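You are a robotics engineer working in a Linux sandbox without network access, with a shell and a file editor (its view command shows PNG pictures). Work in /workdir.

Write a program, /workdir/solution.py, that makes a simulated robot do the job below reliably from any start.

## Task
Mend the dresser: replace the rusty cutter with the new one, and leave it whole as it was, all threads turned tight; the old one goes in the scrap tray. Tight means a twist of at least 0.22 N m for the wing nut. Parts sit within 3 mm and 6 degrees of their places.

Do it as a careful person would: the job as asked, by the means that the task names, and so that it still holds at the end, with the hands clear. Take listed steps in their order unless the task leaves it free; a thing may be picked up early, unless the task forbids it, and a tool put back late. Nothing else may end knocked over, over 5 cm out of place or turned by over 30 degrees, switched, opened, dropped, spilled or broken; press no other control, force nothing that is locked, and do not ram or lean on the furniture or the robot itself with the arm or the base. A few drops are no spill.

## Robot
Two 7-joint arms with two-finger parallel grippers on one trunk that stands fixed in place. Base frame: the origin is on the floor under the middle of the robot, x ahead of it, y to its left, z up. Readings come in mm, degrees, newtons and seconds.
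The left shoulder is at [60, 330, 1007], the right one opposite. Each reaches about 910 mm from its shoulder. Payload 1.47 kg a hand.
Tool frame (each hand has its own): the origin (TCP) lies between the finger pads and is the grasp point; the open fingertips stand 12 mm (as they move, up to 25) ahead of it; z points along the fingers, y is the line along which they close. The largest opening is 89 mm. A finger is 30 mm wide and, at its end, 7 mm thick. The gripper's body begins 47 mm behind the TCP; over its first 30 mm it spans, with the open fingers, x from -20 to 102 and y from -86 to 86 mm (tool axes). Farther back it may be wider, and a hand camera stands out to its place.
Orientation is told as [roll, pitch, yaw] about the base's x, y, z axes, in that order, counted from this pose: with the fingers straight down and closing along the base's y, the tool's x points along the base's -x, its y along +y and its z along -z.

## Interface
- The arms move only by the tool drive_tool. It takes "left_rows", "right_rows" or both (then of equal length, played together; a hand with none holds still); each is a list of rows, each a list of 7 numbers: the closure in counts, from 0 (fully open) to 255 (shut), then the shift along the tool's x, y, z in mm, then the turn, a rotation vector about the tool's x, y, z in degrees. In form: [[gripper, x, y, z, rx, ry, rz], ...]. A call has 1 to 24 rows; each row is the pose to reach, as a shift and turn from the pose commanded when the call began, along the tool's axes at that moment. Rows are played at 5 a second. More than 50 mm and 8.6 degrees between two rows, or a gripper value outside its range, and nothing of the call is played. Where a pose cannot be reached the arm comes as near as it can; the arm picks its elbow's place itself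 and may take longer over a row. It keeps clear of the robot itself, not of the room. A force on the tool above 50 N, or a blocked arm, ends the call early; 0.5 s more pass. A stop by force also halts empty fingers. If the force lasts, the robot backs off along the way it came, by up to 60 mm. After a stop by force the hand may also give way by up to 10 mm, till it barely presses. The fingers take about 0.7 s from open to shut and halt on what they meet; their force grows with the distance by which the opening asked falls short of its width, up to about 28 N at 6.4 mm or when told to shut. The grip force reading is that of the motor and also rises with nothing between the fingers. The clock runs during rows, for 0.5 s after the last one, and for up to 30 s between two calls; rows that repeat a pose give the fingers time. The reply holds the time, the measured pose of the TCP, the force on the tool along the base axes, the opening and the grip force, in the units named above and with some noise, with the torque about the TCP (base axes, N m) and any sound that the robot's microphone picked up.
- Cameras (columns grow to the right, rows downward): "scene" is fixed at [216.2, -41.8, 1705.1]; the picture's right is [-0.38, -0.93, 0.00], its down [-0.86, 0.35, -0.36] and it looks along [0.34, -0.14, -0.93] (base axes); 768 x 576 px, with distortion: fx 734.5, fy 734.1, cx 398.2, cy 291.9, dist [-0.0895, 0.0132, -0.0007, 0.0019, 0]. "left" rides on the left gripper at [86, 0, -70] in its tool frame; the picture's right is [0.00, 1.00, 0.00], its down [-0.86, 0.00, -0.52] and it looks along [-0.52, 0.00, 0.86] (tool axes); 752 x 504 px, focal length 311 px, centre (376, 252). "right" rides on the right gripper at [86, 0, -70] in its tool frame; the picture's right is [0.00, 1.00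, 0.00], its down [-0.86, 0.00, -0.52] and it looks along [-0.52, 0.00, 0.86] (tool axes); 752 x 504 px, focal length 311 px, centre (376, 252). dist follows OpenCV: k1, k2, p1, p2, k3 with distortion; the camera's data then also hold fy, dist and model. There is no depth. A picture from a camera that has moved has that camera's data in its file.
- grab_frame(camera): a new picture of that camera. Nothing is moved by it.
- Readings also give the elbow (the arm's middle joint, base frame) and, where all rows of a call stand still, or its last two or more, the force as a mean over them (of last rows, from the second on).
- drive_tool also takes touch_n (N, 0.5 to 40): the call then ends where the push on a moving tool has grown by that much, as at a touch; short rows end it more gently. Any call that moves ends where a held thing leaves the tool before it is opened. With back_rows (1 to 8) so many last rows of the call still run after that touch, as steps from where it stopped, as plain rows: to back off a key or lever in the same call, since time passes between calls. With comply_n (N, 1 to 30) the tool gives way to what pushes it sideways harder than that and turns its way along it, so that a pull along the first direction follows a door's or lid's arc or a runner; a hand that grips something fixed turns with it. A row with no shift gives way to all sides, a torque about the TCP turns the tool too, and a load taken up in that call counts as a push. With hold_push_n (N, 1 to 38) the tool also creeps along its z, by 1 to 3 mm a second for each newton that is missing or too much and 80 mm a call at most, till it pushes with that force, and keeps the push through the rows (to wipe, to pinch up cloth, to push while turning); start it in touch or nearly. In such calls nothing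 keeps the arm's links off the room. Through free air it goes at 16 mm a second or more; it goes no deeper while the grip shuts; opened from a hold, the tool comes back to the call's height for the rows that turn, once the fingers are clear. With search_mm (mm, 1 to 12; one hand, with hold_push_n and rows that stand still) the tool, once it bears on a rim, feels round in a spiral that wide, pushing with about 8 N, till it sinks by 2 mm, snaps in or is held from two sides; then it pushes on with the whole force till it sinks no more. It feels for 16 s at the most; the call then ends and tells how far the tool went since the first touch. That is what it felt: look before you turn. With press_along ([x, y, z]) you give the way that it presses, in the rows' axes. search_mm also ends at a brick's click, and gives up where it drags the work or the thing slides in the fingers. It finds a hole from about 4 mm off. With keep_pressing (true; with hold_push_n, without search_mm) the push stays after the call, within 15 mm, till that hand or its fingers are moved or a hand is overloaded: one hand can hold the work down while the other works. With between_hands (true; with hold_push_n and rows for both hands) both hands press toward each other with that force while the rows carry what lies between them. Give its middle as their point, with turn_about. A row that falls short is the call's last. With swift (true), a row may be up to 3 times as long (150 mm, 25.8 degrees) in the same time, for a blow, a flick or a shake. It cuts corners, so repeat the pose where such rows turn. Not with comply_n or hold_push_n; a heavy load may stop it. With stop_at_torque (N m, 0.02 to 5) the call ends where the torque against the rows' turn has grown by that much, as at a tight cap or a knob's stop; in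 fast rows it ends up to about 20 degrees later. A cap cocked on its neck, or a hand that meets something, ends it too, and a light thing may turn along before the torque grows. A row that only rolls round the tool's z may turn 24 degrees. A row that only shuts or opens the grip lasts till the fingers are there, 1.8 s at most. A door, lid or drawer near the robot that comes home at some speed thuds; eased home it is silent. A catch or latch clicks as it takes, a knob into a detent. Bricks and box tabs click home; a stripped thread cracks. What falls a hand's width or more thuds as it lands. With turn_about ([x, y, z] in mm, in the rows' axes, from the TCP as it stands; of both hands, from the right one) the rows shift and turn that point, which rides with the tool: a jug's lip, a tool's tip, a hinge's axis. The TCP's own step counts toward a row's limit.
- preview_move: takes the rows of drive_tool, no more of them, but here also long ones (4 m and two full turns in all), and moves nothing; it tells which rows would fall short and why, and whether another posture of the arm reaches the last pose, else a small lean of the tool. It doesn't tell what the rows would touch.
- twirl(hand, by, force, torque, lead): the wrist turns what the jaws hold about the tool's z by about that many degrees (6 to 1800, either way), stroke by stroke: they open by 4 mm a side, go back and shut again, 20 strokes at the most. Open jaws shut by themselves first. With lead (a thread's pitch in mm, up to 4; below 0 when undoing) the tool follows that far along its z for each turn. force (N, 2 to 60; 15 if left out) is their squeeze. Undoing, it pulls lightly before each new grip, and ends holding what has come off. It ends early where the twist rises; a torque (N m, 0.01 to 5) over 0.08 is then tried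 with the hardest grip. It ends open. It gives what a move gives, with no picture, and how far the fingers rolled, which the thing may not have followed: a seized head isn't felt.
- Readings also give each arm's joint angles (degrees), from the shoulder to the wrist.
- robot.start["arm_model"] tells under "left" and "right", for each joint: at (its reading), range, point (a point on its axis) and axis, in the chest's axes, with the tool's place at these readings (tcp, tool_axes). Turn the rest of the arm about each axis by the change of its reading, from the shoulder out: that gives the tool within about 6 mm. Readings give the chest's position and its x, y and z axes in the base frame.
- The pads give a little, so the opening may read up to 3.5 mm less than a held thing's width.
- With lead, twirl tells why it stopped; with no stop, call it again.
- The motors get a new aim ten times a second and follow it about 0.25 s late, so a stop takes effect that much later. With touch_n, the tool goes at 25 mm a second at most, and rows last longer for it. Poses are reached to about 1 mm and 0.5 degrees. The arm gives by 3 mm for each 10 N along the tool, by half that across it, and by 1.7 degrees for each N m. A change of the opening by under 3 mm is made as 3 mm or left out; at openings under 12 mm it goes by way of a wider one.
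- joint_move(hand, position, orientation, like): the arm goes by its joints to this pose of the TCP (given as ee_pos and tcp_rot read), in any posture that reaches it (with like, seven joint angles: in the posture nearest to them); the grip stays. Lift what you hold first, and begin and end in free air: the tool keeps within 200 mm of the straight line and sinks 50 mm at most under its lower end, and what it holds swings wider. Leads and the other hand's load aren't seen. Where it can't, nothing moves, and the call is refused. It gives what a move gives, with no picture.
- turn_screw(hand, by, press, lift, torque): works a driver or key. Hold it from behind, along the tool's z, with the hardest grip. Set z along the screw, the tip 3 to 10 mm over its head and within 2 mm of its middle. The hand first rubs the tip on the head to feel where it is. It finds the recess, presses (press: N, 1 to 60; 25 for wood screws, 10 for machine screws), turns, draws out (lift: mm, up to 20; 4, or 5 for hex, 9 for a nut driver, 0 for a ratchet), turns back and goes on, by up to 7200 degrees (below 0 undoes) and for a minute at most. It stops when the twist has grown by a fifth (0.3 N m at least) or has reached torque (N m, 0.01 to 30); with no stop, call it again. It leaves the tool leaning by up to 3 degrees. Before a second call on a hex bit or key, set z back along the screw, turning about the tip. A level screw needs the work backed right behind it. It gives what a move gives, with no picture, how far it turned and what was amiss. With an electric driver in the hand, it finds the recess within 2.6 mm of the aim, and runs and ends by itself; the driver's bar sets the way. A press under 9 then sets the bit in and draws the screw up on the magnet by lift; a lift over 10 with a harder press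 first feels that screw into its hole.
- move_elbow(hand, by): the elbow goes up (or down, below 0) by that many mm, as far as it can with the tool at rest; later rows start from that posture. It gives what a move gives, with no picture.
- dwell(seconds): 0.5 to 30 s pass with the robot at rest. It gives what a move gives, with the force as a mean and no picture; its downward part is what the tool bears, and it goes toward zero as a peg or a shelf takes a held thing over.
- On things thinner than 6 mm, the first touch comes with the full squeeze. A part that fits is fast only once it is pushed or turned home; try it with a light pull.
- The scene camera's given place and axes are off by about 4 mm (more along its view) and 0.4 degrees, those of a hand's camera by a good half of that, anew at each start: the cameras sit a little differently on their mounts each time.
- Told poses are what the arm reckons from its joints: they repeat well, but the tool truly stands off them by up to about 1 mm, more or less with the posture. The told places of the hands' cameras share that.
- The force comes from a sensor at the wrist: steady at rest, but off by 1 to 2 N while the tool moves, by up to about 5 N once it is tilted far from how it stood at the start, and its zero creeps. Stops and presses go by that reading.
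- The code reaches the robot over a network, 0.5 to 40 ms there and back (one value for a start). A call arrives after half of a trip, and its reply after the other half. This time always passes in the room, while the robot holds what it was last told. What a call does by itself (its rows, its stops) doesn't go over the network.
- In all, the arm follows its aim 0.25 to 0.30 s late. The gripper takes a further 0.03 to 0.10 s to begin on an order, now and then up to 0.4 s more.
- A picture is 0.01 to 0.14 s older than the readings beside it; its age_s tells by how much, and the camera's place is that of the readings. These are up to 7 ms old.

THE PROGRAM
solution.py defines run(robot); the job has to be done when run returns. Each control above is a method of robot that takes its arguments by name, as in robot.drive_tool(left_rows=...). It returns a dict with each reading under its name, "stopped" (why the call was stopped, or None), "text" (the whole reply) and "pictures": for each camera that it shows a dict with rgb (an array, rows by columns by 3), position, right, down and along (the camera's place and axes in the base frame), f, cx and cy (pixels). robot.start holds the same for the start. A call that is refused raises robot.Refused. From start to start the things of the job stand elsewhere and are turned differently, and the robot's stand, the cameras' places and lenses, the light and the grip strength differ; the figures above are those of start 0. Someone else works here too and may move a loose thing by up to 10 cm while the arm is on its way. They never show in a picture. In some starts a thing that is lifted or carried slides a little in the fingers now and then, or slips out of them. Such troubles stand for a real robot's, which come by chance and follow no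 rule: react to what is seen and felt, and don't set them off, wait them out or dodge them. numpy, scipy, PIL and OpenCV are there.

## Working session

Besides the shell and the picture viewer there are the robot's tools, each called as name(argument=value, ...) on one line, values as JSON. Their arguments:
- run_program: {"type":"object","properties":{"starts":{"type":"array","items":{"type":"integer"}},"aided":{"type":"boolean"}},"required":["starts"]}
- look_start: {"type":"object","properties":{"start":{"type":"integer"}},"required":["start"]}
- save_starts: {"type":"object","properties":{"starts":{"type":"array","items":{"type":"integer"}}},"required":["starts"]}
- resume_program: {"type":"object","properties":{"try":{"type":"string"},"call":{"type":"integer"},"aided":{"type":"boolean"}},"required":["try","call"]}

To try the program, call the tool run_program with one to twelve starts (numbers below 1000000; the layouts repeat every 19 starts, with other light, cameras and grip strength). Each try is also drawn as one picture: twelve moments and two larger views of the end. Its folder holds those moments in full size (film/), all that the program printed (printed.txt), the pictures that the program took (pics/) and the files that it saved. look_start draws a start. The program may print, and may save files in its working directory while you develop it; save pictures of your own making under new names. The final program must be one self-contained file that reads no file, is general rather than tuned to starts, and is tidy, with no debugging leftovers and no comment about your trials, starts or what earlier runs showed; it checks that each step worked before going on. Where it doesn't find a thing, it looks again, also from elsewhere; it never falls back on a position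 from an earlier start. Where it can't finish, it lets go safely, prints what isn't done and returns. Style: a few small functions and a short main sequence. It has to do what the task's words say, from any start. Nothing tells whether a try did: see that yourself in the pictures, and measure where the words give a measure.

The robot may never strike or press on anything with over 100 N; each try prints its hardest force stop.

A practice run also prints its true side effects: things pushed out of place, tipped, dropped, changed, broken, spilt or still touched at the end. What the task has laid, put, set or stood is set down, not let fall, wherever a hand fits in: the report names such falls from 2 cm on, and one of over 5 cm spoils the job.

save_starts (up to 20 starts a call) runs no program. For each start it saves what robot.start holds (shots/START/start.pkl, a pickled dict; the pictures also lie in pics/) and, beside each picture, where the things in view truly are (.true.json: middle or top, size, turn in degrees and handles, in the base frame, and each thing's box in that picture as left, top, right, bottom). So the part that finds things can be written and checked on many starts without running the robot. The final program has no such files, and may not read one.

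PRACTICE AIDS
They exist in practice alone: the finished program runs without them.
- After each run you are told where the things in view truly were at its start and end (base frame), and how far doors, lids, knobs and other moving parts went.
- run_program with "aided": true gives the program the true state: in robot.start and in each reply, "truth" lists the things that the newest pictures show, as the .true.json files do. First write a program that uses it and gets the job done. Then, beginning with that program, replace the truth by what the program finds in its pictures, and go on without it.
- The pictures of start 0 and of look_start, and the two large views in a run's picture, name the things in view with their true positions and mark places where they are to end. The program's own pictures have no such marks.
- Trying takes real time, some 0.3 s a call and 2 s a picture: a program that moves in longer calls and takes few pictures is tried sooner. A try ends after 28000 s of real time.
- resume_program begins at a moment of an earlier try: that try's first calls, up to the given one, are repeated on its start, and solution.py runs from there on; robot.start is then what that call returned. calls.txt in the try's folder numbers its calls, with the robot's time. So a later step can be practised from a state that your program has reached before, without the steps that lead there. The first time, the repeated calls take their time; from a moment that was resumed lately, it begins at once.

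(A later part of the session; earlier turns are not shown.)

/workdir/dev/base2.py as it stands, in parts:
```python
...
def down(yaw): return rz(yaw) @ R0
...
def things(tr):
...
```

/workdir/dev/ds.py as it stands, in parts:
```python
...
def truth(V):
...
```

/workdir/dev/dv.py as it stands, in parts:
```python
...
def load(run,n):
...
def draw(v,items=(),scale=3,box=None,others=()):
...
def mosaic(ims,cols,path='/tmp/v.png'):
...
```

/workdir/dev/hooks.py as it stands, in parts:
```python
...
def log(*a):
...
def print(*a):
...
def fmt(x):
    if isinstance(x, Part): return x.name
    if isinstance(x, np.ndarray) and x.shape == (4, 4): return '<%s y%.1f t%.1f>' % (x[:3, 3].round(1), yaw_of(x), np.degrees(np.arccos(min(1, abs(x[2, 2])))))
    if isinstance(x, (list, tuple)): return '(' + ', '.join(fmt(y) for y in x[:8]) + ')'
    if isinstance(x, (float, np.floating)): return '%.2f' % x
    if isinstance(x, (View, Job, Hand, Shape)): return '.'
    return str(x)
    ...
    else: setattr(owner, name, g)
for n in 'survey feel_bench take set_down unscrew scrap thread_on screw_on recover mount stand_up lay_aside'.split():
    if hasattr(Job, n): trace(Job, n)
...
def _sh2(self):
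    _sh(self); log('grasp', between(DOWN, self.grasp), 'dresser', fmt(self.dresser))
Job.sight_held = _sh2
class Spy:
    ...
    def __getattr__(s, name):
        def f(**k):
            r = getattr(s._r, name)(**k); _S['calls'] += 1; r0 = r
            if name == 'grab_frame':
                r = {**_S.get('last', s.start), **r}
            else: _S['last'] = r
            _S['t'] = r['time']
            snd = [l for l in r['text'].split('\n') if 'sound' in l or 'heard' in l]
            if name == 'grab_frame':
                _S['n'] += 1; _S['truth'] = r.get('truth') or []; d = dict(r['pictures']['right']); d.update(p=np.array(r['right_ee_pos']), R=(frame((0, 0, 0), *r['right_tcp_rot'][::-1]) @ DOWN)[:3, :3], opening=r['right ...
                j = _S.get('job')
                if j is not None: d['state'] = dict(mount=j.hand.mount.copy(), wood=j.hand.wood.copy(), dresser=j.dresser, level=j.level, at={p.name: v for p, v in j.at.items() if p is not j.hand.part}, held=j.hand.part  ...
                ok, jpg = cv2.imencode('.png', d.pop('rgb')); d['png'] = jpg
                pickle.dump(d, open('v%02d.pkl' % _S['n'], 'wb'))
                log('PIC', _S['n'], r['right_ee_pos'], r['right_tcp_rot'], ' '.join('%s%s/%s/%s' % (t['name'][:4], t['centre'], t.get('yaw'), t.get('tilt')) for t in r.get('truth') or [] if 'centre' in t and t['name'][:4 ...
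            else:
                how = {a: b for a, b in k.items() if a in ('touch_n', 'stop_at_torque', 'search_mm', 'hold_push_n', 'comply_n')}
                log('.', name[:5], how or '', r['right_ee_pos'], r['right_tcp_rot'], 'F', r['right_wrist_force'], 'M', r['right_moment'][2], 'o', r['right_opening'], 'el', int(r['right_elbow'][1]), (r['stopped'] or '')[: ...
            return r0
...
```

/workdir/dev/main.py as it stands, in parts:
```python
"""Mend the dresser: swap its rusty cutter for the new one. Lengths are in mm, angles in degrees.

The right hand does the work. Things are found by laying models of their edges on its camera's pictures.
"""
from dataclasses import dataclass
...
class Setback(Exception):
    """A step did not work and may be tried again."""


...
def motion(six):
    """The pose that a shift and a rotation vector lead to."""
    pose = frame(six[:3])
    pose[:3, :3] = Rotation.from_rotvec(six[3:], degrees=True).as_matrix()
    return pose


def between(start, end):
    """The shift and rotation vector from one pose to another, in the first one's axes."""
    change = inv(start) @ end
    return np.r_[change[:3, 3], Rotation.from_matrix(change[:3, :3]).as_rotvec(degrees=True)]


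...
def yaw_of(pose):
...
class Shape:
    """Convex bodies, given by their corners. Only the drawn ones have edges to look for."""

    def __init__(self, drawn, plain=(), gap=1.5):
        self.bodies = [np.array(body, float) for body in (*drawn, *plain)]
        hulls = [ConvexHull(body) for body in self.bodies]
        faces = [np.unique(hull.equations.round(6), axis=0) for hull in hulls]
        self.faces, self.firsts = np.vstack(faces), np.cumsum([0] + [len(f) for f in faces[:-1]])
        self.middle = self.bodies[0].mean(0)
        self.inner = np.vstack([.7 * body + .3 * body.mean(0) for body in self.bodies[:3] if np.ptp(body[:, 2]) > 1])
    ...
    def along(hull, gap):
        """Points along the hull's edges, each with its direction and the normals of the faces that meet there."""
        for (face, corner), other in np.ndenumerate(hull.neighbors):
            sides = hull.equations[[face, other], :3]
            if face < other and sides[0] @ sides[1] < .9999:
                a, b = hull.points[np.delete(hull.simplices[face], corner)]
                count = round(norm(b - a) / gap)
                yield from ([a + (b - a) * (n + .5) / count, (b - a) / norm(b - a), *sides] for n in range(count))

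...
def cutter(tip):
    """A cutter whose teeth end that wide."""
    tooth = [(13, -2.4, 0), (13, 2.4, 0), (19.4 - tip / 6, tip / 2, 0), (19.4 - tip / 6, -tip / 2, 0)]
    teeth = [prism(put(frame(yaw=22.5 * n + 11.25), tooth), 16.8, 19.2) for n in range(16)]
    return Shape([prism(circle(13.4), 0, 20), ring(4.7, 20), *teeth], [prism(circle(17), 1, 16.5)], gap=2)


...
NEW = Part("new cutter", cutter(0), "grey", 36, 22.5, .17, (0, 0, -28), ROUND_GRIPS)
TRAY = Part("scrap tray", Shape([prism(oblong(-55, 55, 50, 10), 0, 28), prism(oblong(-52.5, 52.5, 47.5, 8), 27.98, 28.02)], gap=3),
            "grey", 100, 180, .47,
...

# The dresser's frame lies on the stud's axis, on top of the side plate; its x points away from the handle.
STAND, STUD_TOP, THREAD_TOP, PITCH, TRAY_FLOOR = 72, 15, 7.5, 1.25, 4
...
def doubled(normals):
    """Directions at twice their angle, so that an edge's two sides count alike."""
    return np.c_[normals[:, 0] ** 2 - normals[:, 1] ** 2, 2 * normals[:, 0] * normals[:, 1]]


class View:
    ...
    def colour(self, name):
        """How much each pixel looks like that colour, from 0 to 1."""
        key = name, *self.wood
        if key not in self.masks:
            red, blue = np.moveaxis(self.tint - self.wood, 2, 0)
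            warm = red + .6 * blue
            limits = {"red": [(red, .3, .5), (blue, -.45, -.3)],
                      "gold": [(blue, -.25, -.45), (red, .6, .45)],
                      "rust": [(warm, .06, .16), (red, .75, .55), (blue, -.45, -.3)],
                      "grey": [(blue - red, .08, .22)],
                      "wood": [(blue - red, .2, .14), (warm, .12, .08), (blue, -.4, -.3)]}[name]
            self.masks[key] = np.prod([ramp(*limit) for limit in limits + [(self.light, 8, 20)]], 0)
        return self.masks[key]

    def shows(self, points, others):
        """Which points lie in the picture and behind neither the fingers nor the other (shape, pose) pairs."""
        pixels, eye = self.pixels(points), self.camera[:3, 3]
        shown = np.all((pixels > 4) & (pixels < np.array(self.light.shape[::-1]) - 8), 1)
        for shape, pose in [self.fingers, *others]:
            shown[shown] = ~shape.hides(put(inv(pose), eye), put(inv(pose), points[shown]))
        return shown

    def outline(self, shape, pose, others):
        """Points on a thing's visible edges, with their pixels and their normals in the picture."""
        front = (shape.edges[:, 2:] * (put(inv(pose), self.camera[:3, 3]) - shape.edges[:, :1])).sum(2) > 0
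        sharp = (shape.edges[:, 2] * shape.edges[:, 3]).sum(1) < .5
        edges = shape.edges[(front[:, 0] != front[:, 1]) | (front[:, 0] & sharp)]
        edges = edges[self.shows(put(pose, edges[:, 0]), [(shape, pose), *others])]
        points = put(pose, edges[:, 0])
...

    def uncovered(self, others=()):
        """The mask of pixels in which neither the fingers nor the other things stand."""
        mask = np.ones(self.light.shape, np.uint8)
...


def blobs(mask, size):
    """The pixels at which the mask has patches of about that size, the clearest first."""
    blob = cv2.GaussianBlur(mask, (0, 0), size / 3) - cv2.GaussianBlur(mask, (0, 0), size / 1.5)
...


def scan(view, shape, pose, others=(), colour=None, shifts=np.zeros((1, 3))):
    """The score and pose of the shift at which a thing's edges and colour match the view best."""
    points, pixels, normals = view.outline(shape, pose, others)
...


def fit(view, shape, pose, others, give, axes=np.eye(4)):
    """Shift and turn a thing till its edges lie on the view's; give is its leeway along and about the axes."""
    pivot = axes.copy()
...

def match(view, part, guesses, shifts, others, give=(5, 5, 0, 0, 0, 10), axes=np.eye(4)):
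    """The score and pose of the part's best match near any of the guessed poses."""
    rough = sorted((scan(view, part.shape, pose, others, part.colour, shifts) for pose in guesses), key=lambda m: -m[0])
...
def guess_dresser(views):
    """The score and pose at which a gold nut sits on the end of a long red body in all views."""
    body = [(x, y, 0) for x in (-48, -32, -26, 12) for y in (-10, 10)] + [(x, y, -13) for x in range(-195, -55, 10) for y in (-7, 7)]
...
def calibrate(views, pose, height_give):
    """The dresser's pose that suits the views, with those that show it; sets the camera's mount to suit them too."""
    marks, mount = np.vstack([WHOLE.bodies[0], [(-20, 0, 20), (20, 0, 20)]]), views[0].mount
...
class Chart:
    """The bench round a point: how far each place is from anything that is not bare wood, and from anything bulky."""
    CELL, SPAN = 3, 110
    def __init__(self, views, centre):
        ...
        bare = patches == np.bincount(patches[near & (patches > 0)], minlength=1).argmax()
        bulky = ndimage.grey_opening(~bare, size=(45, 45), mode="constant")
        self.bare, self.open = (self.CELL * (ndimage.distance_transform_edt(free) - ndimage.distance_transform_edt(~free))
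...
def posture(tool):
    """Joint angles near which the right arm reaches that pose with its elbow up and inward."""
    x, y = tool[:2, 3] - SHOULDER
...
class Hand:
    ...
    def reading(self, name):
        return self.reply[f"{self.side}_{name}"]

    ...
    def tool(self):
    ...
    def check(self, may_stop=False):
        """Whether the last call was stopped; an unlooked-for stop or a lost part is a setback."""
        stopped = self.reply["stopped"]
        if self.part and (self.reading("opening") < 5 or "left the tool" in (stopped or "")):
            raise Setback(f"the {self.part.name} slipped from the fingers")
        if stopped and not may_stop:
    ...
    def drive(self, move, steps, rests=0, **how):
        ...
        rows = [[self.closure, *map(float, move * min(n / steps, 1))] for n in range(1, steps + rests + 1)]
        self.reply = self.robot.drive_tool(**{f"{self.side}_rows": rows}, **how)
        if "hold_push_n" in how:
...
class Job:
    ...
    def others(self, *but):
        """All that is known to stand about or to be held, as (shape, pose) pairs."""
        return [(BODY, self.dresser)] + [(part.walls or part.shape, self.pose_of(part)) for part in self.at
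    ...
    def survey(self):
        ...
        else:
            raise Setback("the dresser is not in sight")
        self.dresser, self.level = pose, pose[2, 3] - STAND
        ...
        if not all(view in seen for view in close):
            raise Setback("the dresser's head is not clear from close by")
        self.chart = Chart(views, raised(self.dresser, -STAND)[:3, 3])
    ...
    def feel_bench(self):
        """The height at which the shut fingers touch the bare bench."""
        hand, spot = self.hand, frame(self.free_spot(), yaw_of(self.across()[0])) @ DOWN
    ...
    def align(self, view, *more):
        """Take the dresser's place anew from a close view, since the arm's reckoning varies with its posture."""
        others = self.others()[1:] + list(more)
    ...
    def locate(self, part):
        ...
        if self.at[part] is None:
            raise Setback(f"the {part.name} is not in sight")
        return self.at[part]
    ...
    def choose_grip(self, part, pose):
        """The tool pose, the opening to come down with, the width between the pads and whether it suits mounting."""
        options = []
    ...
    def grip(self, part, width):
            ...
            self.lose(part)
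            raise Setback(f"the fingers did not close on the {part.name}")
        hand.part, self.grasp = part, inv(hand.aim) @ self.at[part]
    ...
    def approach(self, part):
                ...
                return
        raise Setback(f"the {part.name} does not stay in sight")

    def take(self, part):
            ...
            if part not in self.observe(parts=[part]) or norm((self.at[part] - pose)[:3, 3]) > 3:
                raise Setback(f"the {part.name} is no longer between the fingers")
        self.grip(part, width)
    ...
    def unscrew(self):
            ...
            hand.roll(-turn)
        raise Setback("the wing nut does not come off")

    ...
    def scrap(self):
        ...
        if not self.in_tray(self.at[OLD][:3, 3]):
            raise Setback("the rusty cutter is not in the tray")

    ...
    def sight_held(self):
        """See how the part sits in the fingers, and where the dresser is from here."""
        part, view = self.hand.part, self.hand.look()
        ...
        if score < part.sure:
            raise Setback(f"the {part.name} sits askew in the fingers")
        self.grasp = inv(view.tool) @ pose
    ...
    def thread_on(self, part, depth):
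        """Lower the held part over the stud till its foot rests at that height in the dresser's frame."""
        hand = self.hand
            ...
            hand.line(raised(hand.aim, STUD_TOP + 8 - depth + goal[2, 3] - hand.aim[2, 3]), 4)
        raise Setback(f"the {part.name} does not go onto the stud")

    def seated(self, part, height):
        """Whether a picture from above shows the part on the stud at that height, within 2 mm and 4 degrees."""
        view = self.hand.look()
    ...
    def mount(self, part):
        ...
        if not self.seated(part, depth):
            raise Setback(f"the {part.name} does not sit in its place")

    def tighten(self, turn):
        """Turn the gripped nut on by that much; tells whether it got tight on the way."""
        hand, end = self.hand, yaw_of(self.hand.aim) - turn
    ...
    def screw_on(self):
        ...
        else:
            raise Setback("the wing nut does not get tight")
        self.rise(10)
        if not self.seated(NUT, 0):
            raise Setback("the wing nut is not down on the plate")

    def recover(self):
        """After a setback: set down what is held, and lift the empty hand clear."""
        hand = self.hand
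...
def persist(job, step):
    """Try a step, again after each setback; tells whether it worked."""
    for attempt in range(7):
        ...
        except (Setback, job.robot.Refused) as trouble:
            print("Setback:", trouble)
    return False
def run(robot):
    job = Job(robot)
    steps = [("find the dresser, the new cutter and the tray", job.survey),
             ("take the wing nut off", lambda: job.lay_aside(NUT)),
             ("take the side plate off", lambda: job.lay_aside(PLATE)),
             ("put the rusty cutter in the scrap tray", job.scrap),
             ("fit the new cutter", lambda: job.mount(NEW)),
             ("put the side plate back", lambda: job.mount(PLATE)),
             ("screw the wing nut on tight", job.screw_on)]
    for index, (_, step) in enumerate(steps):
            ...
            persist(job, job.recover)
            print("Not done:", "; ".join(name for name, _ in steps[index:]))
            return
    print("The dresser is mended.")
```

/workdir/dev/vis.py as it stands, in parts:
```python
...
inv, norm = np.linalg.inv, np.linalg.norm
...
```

```bash
cd /workdir/dev; cat > t1.py <<'E'
from dv import *
ims=[]
for run,n,name in (('019_start0',24,'new cutter'),('019_start9',57,'side plate'),('019_start9',55,'wing nut'),('019_start9',53,'wing nut')):
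    v=load(run,n); t=v.truth.get(name); print(v.tool[:3,3],yaw_of(v.tool),t and (t['centre'],t['yaw'],t['tilt']))
    ims.append(draw(v,scale=1))
mosaic(ims,2)
E
python3 t1.py
```

```text
[542.8 -75.1 895.2] -19.2 ([546.0, -77.0, 867.0], -125.0, 0)
[ 412.  -261.7  894.9] -104.7 ([412.0, -261.0, 873.0], -105.0, 0)
[ 400.8 -147.1  895.1] -74.79895279500563 ([456.0, -89.0, 767.0], 158.0, 121)
[ 450.7 -178.1  969.9] 90.0 ([456.0, -89.0, 767.0], 158.0, 121)
```

View /tmp/v.png

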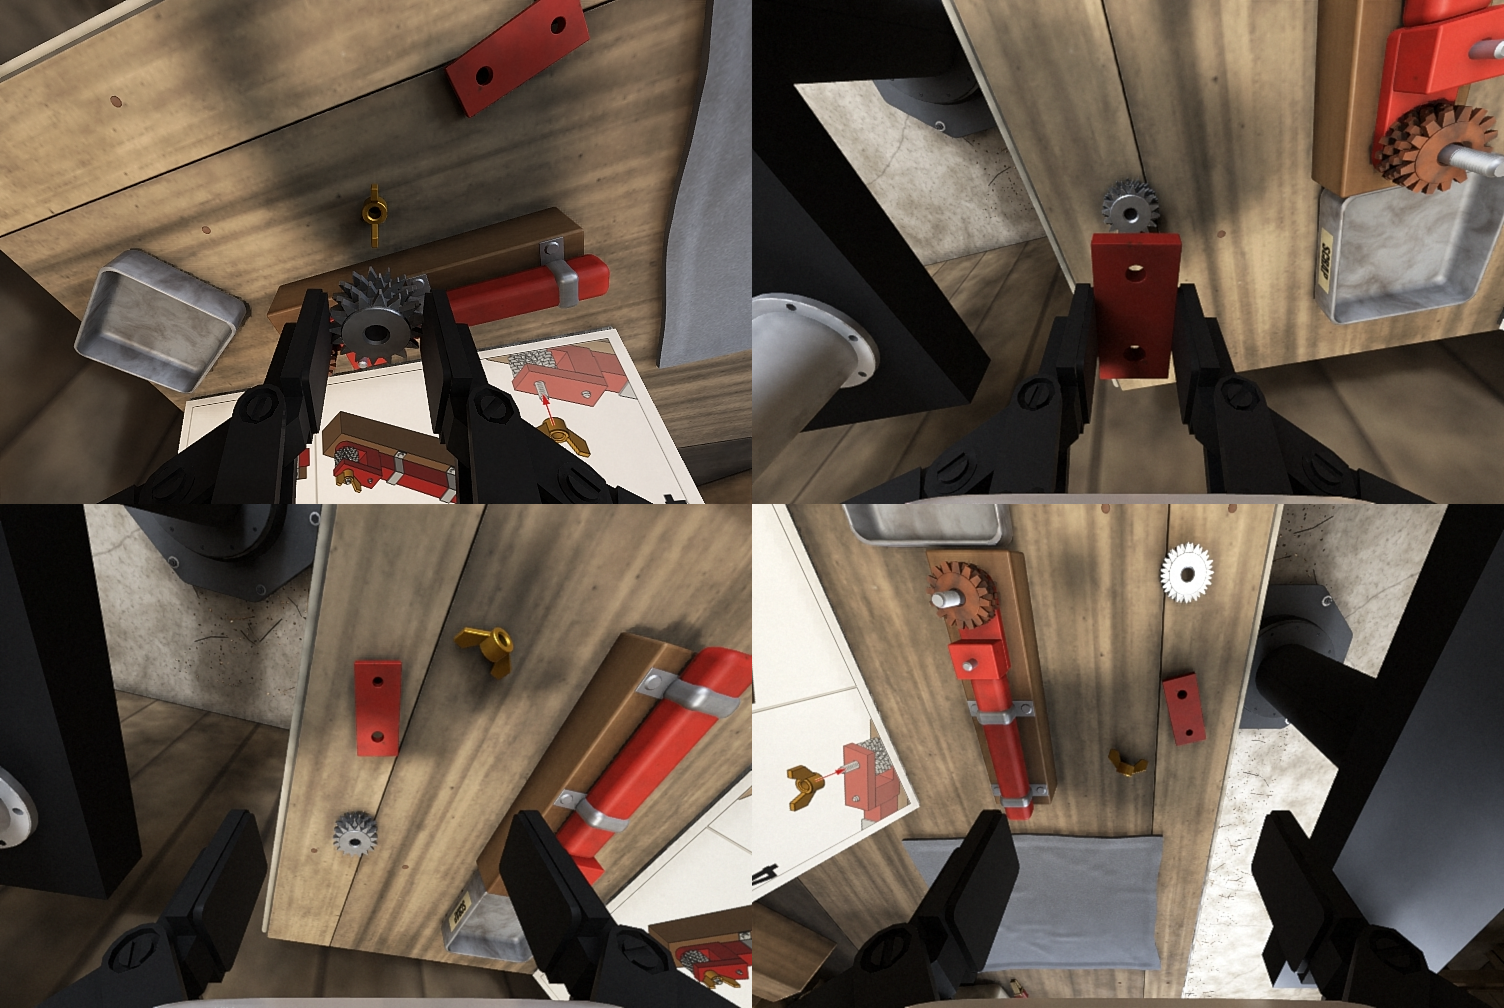

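```bash
cd /workdir/runs; for d in 019_* 018_*; do python3 - "$d" <<'E'
import sys,re
L=open(sys.argv[1]+'/log.txt').read().split('\n')
for i,l in enumerate(L):
    if 'left the tool' in l:
        prev=[p for p in L[:i] if re.search(r' \. +(drive|joint)',p)][-1]
        g=lambda s:(re.search(r'#\d+',s).group(0),re.search(r'(drive|joint)',s).group(1),re.search(r'\[.*?\]',s).group(0),re.search(r' o [\d.]+',s).group(0))
        print(sys.argv[1][4:],g(prev)[2:],'->',*g(l),'thud' if 'thud' in l else '')
E
done
```

```text
start0 ('[610.9, -146.2, 895.2]', ' o 16.8') -> #164 joint [537.9, -71.6, 896.5]  o 0.0 thud
start0 ('[543.2, -75.9, 895.0]', ' o 36.3') -> #195 drive [544.5, -75.5, 823.2]  o 32.8 
start15 ('[498.8, -287.0, 787.5]', ' o 37.6') -> #299 drive [499.0, -286.6, 843.4]  o 0.0 
start15 ('[495.7, -294.0, 787.4]', ' o 37.2') -> #340 drive [495.2, -293.7, 858.8]  o 0.0 
start15 ('[538.5, -128.7, 786.7]', ' o 30.0') -> #359 drive [538.2, -128.8, 895.3]  o 0.0 thud
start2 ('[559.1, -247.3, 894.4]', ' o 16.9') -> #173 joint [478.8, -198.0, 894.9]  o 0.0 thud
start2 ('[398.3, -268.0, 788.2]', ' o 36.7') -> #277 drive [398.0, -267.6, 834.1]  o 0.0 
start2 ('[398.9, -268.0, 787.5]', ' o 36.4') -> #304 drive [398.2, -268.1, 830.7]  o 0.0 
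start2 ('[398.6, -107.8, 894.5]', ' o 29.9') -> #317 joint [558.7, -228.5, 895.0]  o 0.0 
start2 ('[408.6, -107.7, 785.7]', ' o 29.9') -> #400 drive [408.9, -107.6, 834.5]  o 0.0 
start2 ('[399.2, -267.6, 787.3]', ' o 37.1') -> #413 drive [398.7, -267.3, 856.7]  o 0.0 
start2 ('[429.1, -107.7, 785.8]', ' o 29.9') -> #510 drive [429.0, -107.1, 852.6]  o 0.0 
start21 ('[409.9, -107.7, 894.9]', ' o 30.0') -> #326 joint [544.6, -208.3, 896.4]  o 0.0 
start7 ('[471.0, -200.3, 786.8]', ' o 30.0') -> #208 drive [471.0, -201.2, 895.5]  o 0.0 
start7 ('[497.3, -258.8, 786.4]', ' o 30.0') -> #264 drive [497.0, -258.5, 869.7]  o 0.0 
start7 ('[480.1, -30.4, 895.5]', ' o 37.1') -> #293 joint [584.2, -152.2, 898.6]  o 0.0 thud
start7 ('[460.7, -201.3, 895.0]', ' o 16.8') -> #440 drive [461.5, -200.8, 876.3]  o 0.0 thud
start9 ('[430.7, -345.9, 895.4]', ' o 37.3') -> #127 joint [528.1, -282.9, 901.6]  o 0.0 thud
start9 ('[501.1, -313.6, 787.6]', ' o 36.3') -> #181 drive [500.5, -313.6, 827.1]  o 0.0 
start9 ('[471.3, -69.0, 895.5]', ' o 16.8') -> #316 drive [471.5, -68.9, 841.5]  o 0.0 
start15 ('[658.3, -230.3, 894.8]', ' o 30.0') -> #98 joint [576.7, -142.8, 900.0]  o 0.0 thud
start21 ('[560.0, -229.0, 850.3]', ' o 30.0') -> #97 drive [559.4, -229.4, 880.5]  o 0.0 
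```

```bash
cd /workdir/dev; cat > p1.py <<'E'
"""Mend the dresser: swap its rusty cutter for the new one. Lengths are in mm, angles in degrees.

The right hand does the work. Things are found by laying models of their edges on its camera's pictures.
"""
from dataclasses import dataclass
from functools import lru_cache

import cv2
import numpy as np
from numpy.linalg import inv, norm
from scipy import ndimage
from scipy.optimize import least_squares
from scipy.spatial import ConvexHull
from scipy.spatial.transform import Rotation


class Setback(Exception):
    """A step did not work and may be tried again."""


# ---------------------------------------------------------------- poses

def frame(at=(0, 0, 0), yaw=0., pitch=0., roll=0.):
    pose = np.eye(4)
    pose[:3, :3] = Rotation.from_euler("xyz", [roll, pitch, yaw], degrees=True).as_matrix()
    pose[:3, 3] = at
    return pose


def motion(six):
    """The pose that a shift and a rotation vector lead to."""
    pose = frame(six[:3])
    pose[:3, :3] = Rotation.from_rotvec(six[3:], degrees=True).as_matrix()
    return pose


def between(start, end):
    """The shift and rotation vector from one pose to another, in the first one's axes."""
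    change = inv(start) @ end
    return np.r_[change[:3, 3], Rotation.from_matrix(change[:3, :3]).as_rotvec(degrees=True)]


def steps(start, end, pace):
    """The poses along the straight way, at most pace mm and 6 degrees apart."""
    move = between(start, end)
    count = int(max(norm(move[:3]) / pace, norm(move[3:]) / 6)) + 1
    return [start @ motion(move * n / count) for n in range(1, count + 1)]


def put(pose, points):
    return np.asarray(points) @ pose[:3, :3].T + pose[:3, 3]


def apart(one, other):
    return norm((one - other)[:3, 3])


def raised(pose, by):
    return frame((0, 0, by)) @ pose


def yaw_of(pose):
    return np.degrees(np.arctan2(pose[1, 0], pose[0, 0]))


def wrap(angle):
    return (angle + 180) % 360 - 180


def grid(reach, gap):
    ticks = np.arange(-(reach // gap), reach // gap + 1) * gap
    return np.array([(x, y, 0) for x in ticks for y in ticks])


def best(matches):
    """The (score, pose) pair with the highest score."""
    return max([(0, None), *matches], key=lambda pair: pair[0])


# ---------------------------------------------------------------- shapes

class Shape:
    """Convex bodies, given by their corners. Only the drawn ones have edges to look for."""

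    def __init__(self, drawn, plain=(), gap=1.5):
        self.bodies = [np.array(body, float) for body in (*drawn, *plain)]
        hulls = [ConvexHull(body) for body in self.bodies]
        faces = [np.unique(hull.equations.round(6), axis=0) for hull in hulls]
        self.faces, self.firsts = np.vstack(faces), np.cumsum([0] + [len(f) for f in faces[:-1]])
        self.corners, self.middle = np.vstack(self.bodies), self.bodies[0].mean(0)
        self.inner = np.vstack([.7 * body + .3 * body.mean(0) for body in self.bodies[:3] if np.ptp(body[:, 2]) > 1])
        self.edges = np.array([edge for hull in hulls[:len(drawn)] for edge in self.along(hull, gap)])

    @staticmethod
    def along(hull, gap):
        """Points along the hull's edges, each with its direction and the normals of the faces that meet there."""
        for (face, corner), other in np.ndenumerate(hull.neighbors):
            sides = hull.equations[[face, other], :3]
            if face < other and sides[0] @ sides[1] < .9999:
                a, b = hull.points[np.delete(hull.simplices[face], corner)]
                count = round(norm(b - a) / gap)
                yield from ([a + (b - a) * (n + .5) / count, (b - a) / norm(b - a), *sides] for n in range(count))

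    def hides(self, eye, points):
        slope = (points - eye) @ self.faces[:, :3].T + 1e-9
        cut = -(self.faces @ np.r_[eye, 1] + .15) / slope
        enters = np.maximum.reduceat(np.where(slope < 0, cut, 0), self.firsts, 1)
        leaves = np.minimum.reduceat(np.where(slope > 0, cut, 1), self.firsts, 1)
        return (enters < leaves.clip(max=1)).any(1)

    def distance(self, points):
        return np.maximum.reduceat(points @ self.faces[:, :3].T + self.faces[:, 3], self.firsts, 1).min(1)


def prism(outline, low, high):
    return [(x, y, z) for x, y, *_ in outline for z in (low, high)]


def circle(radius, x=0., y=0., count=20):
    return [(x + radius * np.cos(a), y + radius * np.sin(a)) for a in np.arange(count) * 2 * np.pi / count]


def oblong(back, front, half, corner=0.):
    return [p for x in (back + corner, front - corner) for y in (corner - half, half - corner)
            for p in (circle(corner, x, y) if corner else [(x, y)])]


def ring(radius, z, x=0.):
    return prism(circle(radius, x, count=12), z - .02, z + .02)


def tip_reach(opening):
    """How far the fingertips stand ahead of the TCP."""
    return np.interp(opening, [0, 22, 44, 67, 89], [24.5, 25.3, 23.8, 19.7, 12.3])


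def fingers(opening):
    """The fingers and their links, in the tool frame."""
    tip, half = tip_reach(opening), opening / 2
    links = [[(half, tip), (half + 8, tip), (half, tip - 42), (half + 15, tip - 22), (half + 18, tip - 42)],
             [(half + 2, tip - 40), (half + 22, tip - 30), (15, -60), (86, -50)]]
    return [[(x, side * y, z) for y, z in link for x in (-16, 16)] for link in links for side in (-1, 1)]


@lru_cache(None)
def hand_points(opening):
    """Points along the edges of fingers, camera and wrist, in the tool frame."""
    camera, wrist = prism(oblong(20, 102, 25), -77, -47), prism(circle(45, count=6), -280, -120)
    return Shape([*fingers(opening), camera, wrist], gap=8).edges[:, 0]


def cutter(tip):
    """A cutter whose teeth end that wide."""
    tooth = [(13, -2.4, 0), (13, 2.4, 0), (19.4 - tip / 6, tip / 2, 0), (19.4 - tip / 6, -tip / 2, 0)]
    teeth = [prism(put(frame(yaw=22.5 * n + 11.25), tooth), 16.8, 19.2) for n in range(16)]
    return Shape([prism(circle(13.4), 0, 20), ring(4.7, 20), *teeth], [prism(circle(17), 1, 16.5)], gap=2)


@dataclass(eq=False)
class Part:
    name: str
    shape: Shape
    colour: str
    size: float          # across the patch of colour that it shows
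    period: float        # the turn after which it looks the same
    sure: float          # the least score of a true match
    seat: tuple = None   # its place in the dresser's frame
    width: float = 0     # between the pads in the grip that suits mounting, which closes along its y
    length: float = 0    # between the pads when they close along its x
    waist: float = 0     # the height at which it has that length
    tips: float = 0      # the fingertips' height over its foot in a grip
    rolls: tuple = ()    # the turns about its x at which it can lie on its side
    walls: Shape = None

    def turns(self, roll=0):
        return np.arange(0, 360 if roll else self.period, 6 if self.size > 60 else 7.5)

    def roll(self, pose):
        """The way of resting that is nearest to that pose: 0 for upright."""
        return min((0, *self.rolls), key=lambda roll: abs(np.cos(np.radians(roll)) - pose[2, 2]))

    def foot(self, pose):
        """The point under its waist that is level with its lowest corner."""
        return np.r_[put(pose, (0, 0, self.waist))[:2], put(pose, self.shape.corners)[:, 2].min()]

    def resting(self, spot, yaw, roll=0):
        turned = frame(yaw=yaw, roll=roll)
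        return frame(spot - self.foot(turned)) @ turned


WINGS = [[(side * r, y, z) for r, z in ((8, 2), (21, 12), (21, 20), (14, 21), (8, 10)) for y in (-2.2, 2.2)]
         for side in (-1, 1)]
NUT = Part("wing nut", Shape([prism(circle(8.5), 0, 10), *WINGS, ring(4.6, 10)]), "gold", size=24, period=180,
           sure=.3, seat=(0, 0, 0), width=17, length=42, waist=16, tips=2, rolls=(90, 121))
PLATE = Part("side plate", Shape([prism(oblong(-34, 34, 15), 0, 8), ring(4.6, 8, 18), ring(3.6, 8, -22.5)]), "red",
             size=50, period=360, sure=.45, seat=(-18, 0, -8), width=30, length=68, waist=4, tips=1.5, rolls=(90,))
OLD, NEW = (Part(name, cutter(tip), colour, size=36, period=22.5, sure=.17, seat=(0, 0, -28),
                 width=38, length=38, waist=10, tips=3.5, rolls=(90,))
            for name, tip, colour in (("rusty cutter", 2.4, "rust"), ("new cutter", 0, "grey")))
TRAY = Part("scrap tray",
            Shape([prism(oblong(-55, 55, 50, 10), 0, 28), prism(oblong(-52.5, 52.5, 47.5, 8), 27.98, 28.02)], gap=3),
            "grey", size=100, period=180, sure=.47,
            walls=Shape([], [put(frame(yaw=yaw), prism(oblong(far - 3, far, 105 - far), 0, 28))
                             for yaw, far in ((0, 55), (90, 50), (180, 55), (270, 50))]))

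# The dresser's frame lies on the stud's axis, on top of the side plate; its x points away from the handle.
STAND, STUD_TOP, THREAD_TOP, PITCH, TRAY_FLOOR = 72, 15, 7.5, 1.25, 4
POSTS = [prism(oblong(-52, -29, 15), -28, -8), prism(circle(4, count=12), -28, STUD_TOP),
         prism(circle(3, -40.5, count=10), -8, 3)]
HANDLE = [prism(oblong(-52, 16, 15, 8), -36, -28), prism(oblong(-200, -52, 13), -36, -12),
          prism(oblong(-195, 25, 24), -STAND, -36)]
BODY = Shape(POSTS, HANDLE)
WHOLE = Shape([put(frame(part.seat), body) for part in (PLATE, NUT) for body in part.shape.bodies] + POSTS,
              HANDLE + [prism(circle(17), -28, -8)])


# ---------------------------------------------------------------- seeing

def sample(image, pixels):
    pixels = np.asarray(pixels, np.float32)
    values = cv2.remap(image, pixels.reshape(-1, pixels.shape[-2], 2), None, cv2.INTER_LINEAR)
    return values.reshape(pixels.shape[:-1] + image.shape[2:])


def ramp(value, zero, one):
    return np.clip((value - zero) / (one - zero), 0, 1).astype(np.float32)


def doubled(normals):
    """Directions at twice their angle, so that an edge's two sides count alike."""
    return np.c_[normals[:, 0] ** 2 - normals[:, 1] ** 2, 2 * normals[:, 0] * normals[:, 1]]


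class View:
    """A picture from the hand's camera. All views share mount, which corrects its told place, and the wood's tint."""

    def __init__(self, picture, tool, opening, mount, wood):
        self.tool, self.mount, self.wood, self.masks = tool, mount, wood, {}
        self.fingers = (Shape([], fingers(opening)), tool)
        self.told = np.eye(4)
        self.told[:3] = np.array([picture[key] for key in ("right", "down", "along", "position")]).T
        self.lens = np.array([[picture["f"], 0, picture["cx"] - .5],
                              [0, picture.get("fy", picture["f"]), picture["cy"] - .5], [0, 0, 1]])
        rgb = np.asarray(picture["rgb"], np.float32)
        if np.any(picture.get("dist")):
            rgb = cv2.undistort(rgb, self.lens, np.array(picture["dist"], float))
        rgb = cv2.GaussianBlur(rgb, (0, 0), .6)
        self.light, self.tint = rgb.mean(2), np.log((rgb[..., [0, 2]] + 4) / (rgb[..., [1]] + 4))
        layers = np.dstack([np.log(self.light + 15), cv2.GaussianBlur(self.tint, (0, 0), .6)])
        dx, dy = (cv2.Scharr(layers, -1, *order) / 32 for order in ((1, 0), (0, 1)))
        self.edges = np.dstack([(dx * dx - dy * dy).sum(2), (2 * dx * dy).sum(2)])
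        self.lines = self.edges / ((dx * dx + dy * dy).sum(2, keepdims=True) + .04 ** 2)

    @property
    def camera(self):
        return self.told @ motion(self.mount)

    def pixels(self, points):
        rays = put(inv(self.camera), points) @ self.lens.T
        return rays[..., :2] / rays[..., 2:].clip(min=1)

    def on_level(self, pixel, z):
        camera = self.camera
        ray = camera[:3, :3] @ inv(self.lens) @ np.r_[pixel, 1]
        return camera[:3, 3] + ray * (z - camera[2, 3]) / min(ray[2], -1e-3)

    def colour(self, name):
        """How much each pixel looks like that colour, from 0 to 1."""
        key = name, *self.wood
        if key not in self.masks:
            red, blue = np.moveaxis(self.tint - self.wood, 2, 0)
            warm = red + .6 * blue
            limits = {"red": [(red, .3, .5), (blue, -.45, -.3)],
                      "gold": [(blue, -.25, -.45), (red, .6, .45)],
                      "rust": [(warm, .06, .16), (red, .75, .55), (blue, -.45, -.3)],
                      "grey": [(blue - red, .08, .22)],
                      "wood": [(blue - red, .2, .14), (warm, .12, .08), (blue, -.4, -.3)]}[name]
            self.masks[key] = np.prod([ramp(*limit) for limit in limits + [(self.light, 8, 20)]], 0)
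        return self.masks[key]

    def shows(self, points, others):
        """Which points lie in the picture and behind neither the fingers nor the other (shape, pose) pairs."""
        pixels, eye = self.pixels(points), self.camera[:3, 3]
        shown = np.all((pixels > 4) & (pixels < np.array(self.light.shape[::-1]) - 8), 1)
        for shape, pose in [self.fingers, *others]:
            shown[shown] = ~shape.hides(put(inv(pose), eye), put(inv(pose), points[shown]))
        return shown

    def outline(self, shape, pose, others):
        """Points on a thing's visible edges, with their pixels and their normals in the picture."""
        front = (shape.edges[:, 2:] * (put(inv(pose), self.camera[:3, 3]) - shape.edges[:, :1])).sum(2) > 0
        sharp = (shape.edges[:, 2] * shape.edges[:, 3]).sum(1) < .5
        edges = shape.edges[(front[:, 0] != front[:, 1]) | (front[:, 0] & sharp)]
        edges = edges[self.shows(put(pose, edges[:, 0]), [(shape, pose), *others])]
        points = put(pose, edges[:, 0])
        pixels = self.pixels(points)
        along = self.pixels(put(pose, edges[:, 0] + .1 * edges[:, 1])) - pixels
        return points, pixels, along[:, ::-1] * [1, -1] / (norm(along, axis=1, keepdims=True) + 1e-9)

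    def uncovered(self, others=()):
        """The mask of pixels in which neither the fingers nor the other things stand."""
        mask = np.ones(self.light.shape, np.uint8)
        for shape, pose in [self.fingers, *others]:
            for body in shape.bodies:
                corners = self.pixels(put(pose, body)).clip(-9e3, 9e3).astype(np.int32)
                cv2.fillConvexPoly(mask, cv2.convexHull(corners), 0)
        return cv2.erode(mask, np.ones((7, 7), np.uint8))


def blobs(mask, size):
    """The pixels at which the mask has patches of about that size, the clearest first."""
    blob = cv2.GaussianBlur(mask, (0, 0), size / 3) - cv2.GaussianBlur(mask, (0, 0), size / 1.5)
    rows, columns = np.nonzero((blob >= ndimage.maximum_filter(blob, int(size))) & (blob > .02))
    return np.c_[columns, rows][np.argsort(-blob[rows, columns])]


def scan(view, shape, pose, others=(), colour=None, shifts=np.zeros((1, 3))):
    """The score and pose of the shift at which a thing's edges and colour match the view best."""
    points, pixels, normals = view.outline(shape, pose, others)
    if len(points) < 30:
        return -1., pose
    some, middle = np.linspace(0, len(points) - 1, 150).astype(int), points.mean(0)
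    moves = (view.pixels(middle + shifts) - view.pixels(middle))[:, None]
    score = (sample(view.lines, pixels[some] + moves) * doubled(normals[some])).sum(2).mean(1)
    if colour:
        inner = put(pose, shape.inner)
        inner = inner[view.shows(inner, others)]
        score += .5 * (sample(view.colour(colour), view.pixels(inner) + moves).mean(1) if len(inner) else 0) - .5
    return score.max(), frame(shifts[score.argmax()]) @ pose


def edge_misses(view, pixels, normals, width):
    """How far the picture's nearest edge lies from each pixel along its normal, and what weight that has."""
    offsets = np.linspace(-2.5, 2.5, 21) * width
    edge = sample(view.edges, pixels[:, None] + offsets[:, None] * normals[:, None]) * doubled(normals)[:, None]
    pull = edge.sum(2).clip(min=0) ** 1.5 * np.exp(-(offsets / width) ** 2) + 1e-12
    miss, strength = pull @ offsets / pull.sum(1), pull.max(1) ** (2 / 3)
    return miss, strength / (strength + .05 ** 2) / (width ** 2 + 4 * miss ** 2)


def fit(view, shape, pose, others, give, axes=np.eye(4)):
    """Shift and turn a thing till its edges lie on the view's; give is its leeway along and about the axes."""
    pivot = axes.copy()
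    pivot[:3, 3] = put(pose, shape.middle)
    firmness, change, now = (np.array(give) + 1e-6) ** -2., np.zeros(6), pose
    for width in np.r_[np.geomspace(2.5, .9, 8), .9, .9]:
        points, pixels, normals = view.outline(shape, now, others)
        if len(points) < 30:
            break
        miss, weight = edge_misses(view, pixels, normals, width)
        slope = np.stack([((view.pixels(points + d / 10) - pixels) * normals).sum(1) * 10 for d in np.eye(3)], 1)
        rows = np.hstack([slope @ axes[:3, :3], np.radians(np.cross(points - pivot[:3, 3], slope)) @ axes[:3, :3]])
        stiffness = rows.T * weight @ rows + np.diag(firmness)
        change += np.linalg.solve(stiffness, rows.T @ (weight * miss) - firmness * change)
        now = pivot @ motion(change) @ inv(pivot) @ pose
    return now


def match(view, part, guesses, shifts, others, give=(5, 5, 0, 0, 0, 10), axes=np.eye(4)):
    """The score and pose of the part's best match near any of the guessed poses."""
    rough = sorted((scan(view, part.shape, pose, others, part.colour, shifts) for pose in guesses), key=lambda m: -m[0])
    fine = [fit(view, part.shape, pose, others, give, axes) for _, pose in rough[:3]]
    return best(scan(view, part.shape, pose, others, part.colour) for pose in fine)


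def guess_dresser(views):
    """The score and pose at which a gold nut sits on the end of a long red body in all views."""
    body = [(x, y, 0) for x in (-48, -32, -26, 12) for y in (-10, 10)]
    body += [(x, y, -13) for x in range(-195, -55, 10) for y in (-7, 7)]
    beside = [(x, y, -13) for x in range(-190, 10, 25) for y in (-36, 36)] + [(-220, 0, -13), (40, 0, 0)]
    nut = [(0, -6.5, 10), (0, 6.5, 10), (16, 0, 18), (-16, 0, 18)]
    turns, found = np.arange(0, 360, 3), []
    tests = [(np.array([put(frame(yaw=turn), points) for turn in turns]), colour, weight)
             for points, colour, weight in ((body, "red", 1), (beside, "red", -1), (nut, "gold", .4))]
    for view in views:
        for pixel in blobs(view.colour("gold"), 30)[:10]:
            places = np.array([view.on_level(pixel, z) - [0, 0, 9] for z in view.tool[2, 3] - np.arange(60, 450, 6)])
            score = sum(weight * sample(other.colour(colour), other.pixels(places[:, None, None] + points)).mean(2)
                        for other in views for points, colour, weight in tests) / len(views)
            place, turn = np.unravel_index(score.argmax(), score.shape)
            found.append((score.max(), frame(places[place], turns[turn])))
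    return best(found)


def calibrate(views, pose, height_give):
    """The dresser's pose that suits the views, with those that show it; sets the camera's mount to suit them too."""
    marks, mount, seen = np.vstack([WHOLE.bodies[0], [(-20, 0, 20), (20, 0, 20)]]), views[0].mount, {}
    for view in views:
        place = fit(view, WHOLE, scan(view, WHOLE, pose, shifts=grid(24, 1))[1], (), [9, 9, 9, 1, 1, 5])
        if scan(view, WHOLE, place)[0] > .45:
            seen[view] = view.pixels(put(place, marks))

    def misses(x):
        mount[:] = x[4:]
        offsets = [(view.pixels(put(frame(x[:3], x[3]), marks)) - pixels).ravel() for view, pixels in seen.items()]
        return np.concatenate(offsets + [x[4:] / [2.5, 2.5, 3, .25, .25, .25], [(x[2] - pose[2, 3]) / height_give]])

    result = least_squares(misses, np.r_[pose[:3, 3], yaw_of(pose), np.zeros(6)], loss="soft_l1", f_scale=2).x
    mount[:] = result[4:]
    return frame(result[:3], result[3]), list(seen)


class Chart:
    """The bench round a point: how far each place is from anything that is not bare wood, and from anything bulky."""
    CELL, SPAN = 3, 110

    def __init__(self, views, centre):
        self.centre = centre
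        cells = centre + self.CELL * grid(self.SPAN, 1).reshape(2 * self.SPAN + 1, -1, 3)
        near = norm(cells - centre, axis=2) < 150
        views[0].wood[:] = np.median(np.vstack([sample(view.tint, view.pixels(cells))[near] for view in views]), 0)
        wood = np.max([sample(view.colour("wood") * view.uncovered(), view.pixels(cells)) for view in views], 0)
        patches, _ = ndimage.label(ndimage.binary_opening(ndimage.median_filter(wood, 5) > .5, iterations=2))
        bare = patches == np.bincount(patches[near & (patches > 0)], minlength=1).argmax()
        bulky = ndimage.grey_opening(~bare, size=(45, 45), mode="constant")
        depth = ndimage.distance_transform_edt
        self.bare, self.open = (self.CELL * (depth(free) - depth(~free)) for free in (bare, ~bulky))

    def room(self, layer, points):
        cells = (np.atleast_2d(points) - self.centre)[:, :2] / self.CELL + self.SPAN
        return ndimage.map_coordinates(layer, cells.T, order=1, cval=-99)


# ---------------------------------------------------------------- moving

SHOULDER = (60, -330)
DOWN = frame(roll=180)      # the tool with its fingers down and its camera ahead
UNTURNED = frame(pitch=180)  # the tool at the robot's orientation [0, 0, 0]


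def posture(tool):
    """Joint angles near which the right arm reaches that pose with its elbow up and inward."""
    x, y = tool[:2, 3] - SHOULDER
    far, bearing = np.hypot(x, y) - 500, np.degrees(np.arctan2(y, x))
    return [bearing - 112 - .27 * far, -45 - .05 * far, 99 + .22 * far, 103 - .245 * far, 40., 71., wrist(tool)]


def wrist(tool):
    """The last joint's angle in that posture."""
    x, y = tool[:2, 3] - SHOULDER
    return wrap(np.degrees(np.arctan2(y, x)) + .05 * np.hypot(x, y) - 50 - yaw_of(tool))


def reachable(tool):
    return abs(wrist(tool)) < 158 and 230 < norm(tool[:2, 3] - SHOULDER) < 705


class Hand:
    """One arm. aim is the pose that it was last told; part is what it holds, and grasp that part's pose in the tool."""

    def __init__(self, robot, side):
        self.robot, self.side, self.reply = robot, side, robot.start
        self.aim, self.closure, self.part, self.grasp = self.tool, 0, None, None
        self.mount, self.wood = np.zeros(6), np.float32([.15, -.2])

    def reading(self, name):
        return self.reply[f"{self.side}_{name}"]

    @property
    def tool(self):
        return frame(self.reading("ee_pos"), *self.reading("tcp_rot")[::-1]) @ UNTURNED

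    @property
    def opening(self):
        return self.reading("opening")

    def look(self):
        picture = self.robot.grab_frame(camera=self.side)["pictures"][self.side]
        return View(picture, self.tool, self.opening, self.mount, self.wood)

    def check(self, may_stop=False):
        """Whether the last call was stopped; an unlooked-for stop or a lost part is a setback."""
        stopped = self.reply["stopped"]
        if self.part and (self.opening < 5 or "left the tool" in (stopped or "")):
            raise Setback(f"the {self.part.name} slipped from the fingers")
        if stopped and not may_stop:
            raise Setback(stopped)
        return bool(stopped)

    def play(self, moves, **how):
        """Play shifts and turns along the tool's axes as rows; tells whether a touch or a twist ended them early."""
        rows = [[self.closure, *map(float, move)] for move in moves]
        self.reply = self.robot.drive_tool(**{f"{self.side}_rows": rows}, **how)
        way = np.linspace([np.zeros(6), *moves[:-1]], moves, 60).reshape(-1, 6)
        nearest = way[norm(way - between(self.aim, self.tool), axis=1).argmin()]
        self.aim = self.aim @ motion(nearest if self.reply["stopped"] else moves[-1])
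        if "hold_push_n" in how:
            self.aim = self.tool
        return self.check(may_stop=bool(how))

    def follow(self, poses, **how):
        return any(self.play([between(self.aim, pose) for pose in poses[n:n + 24]], **how)
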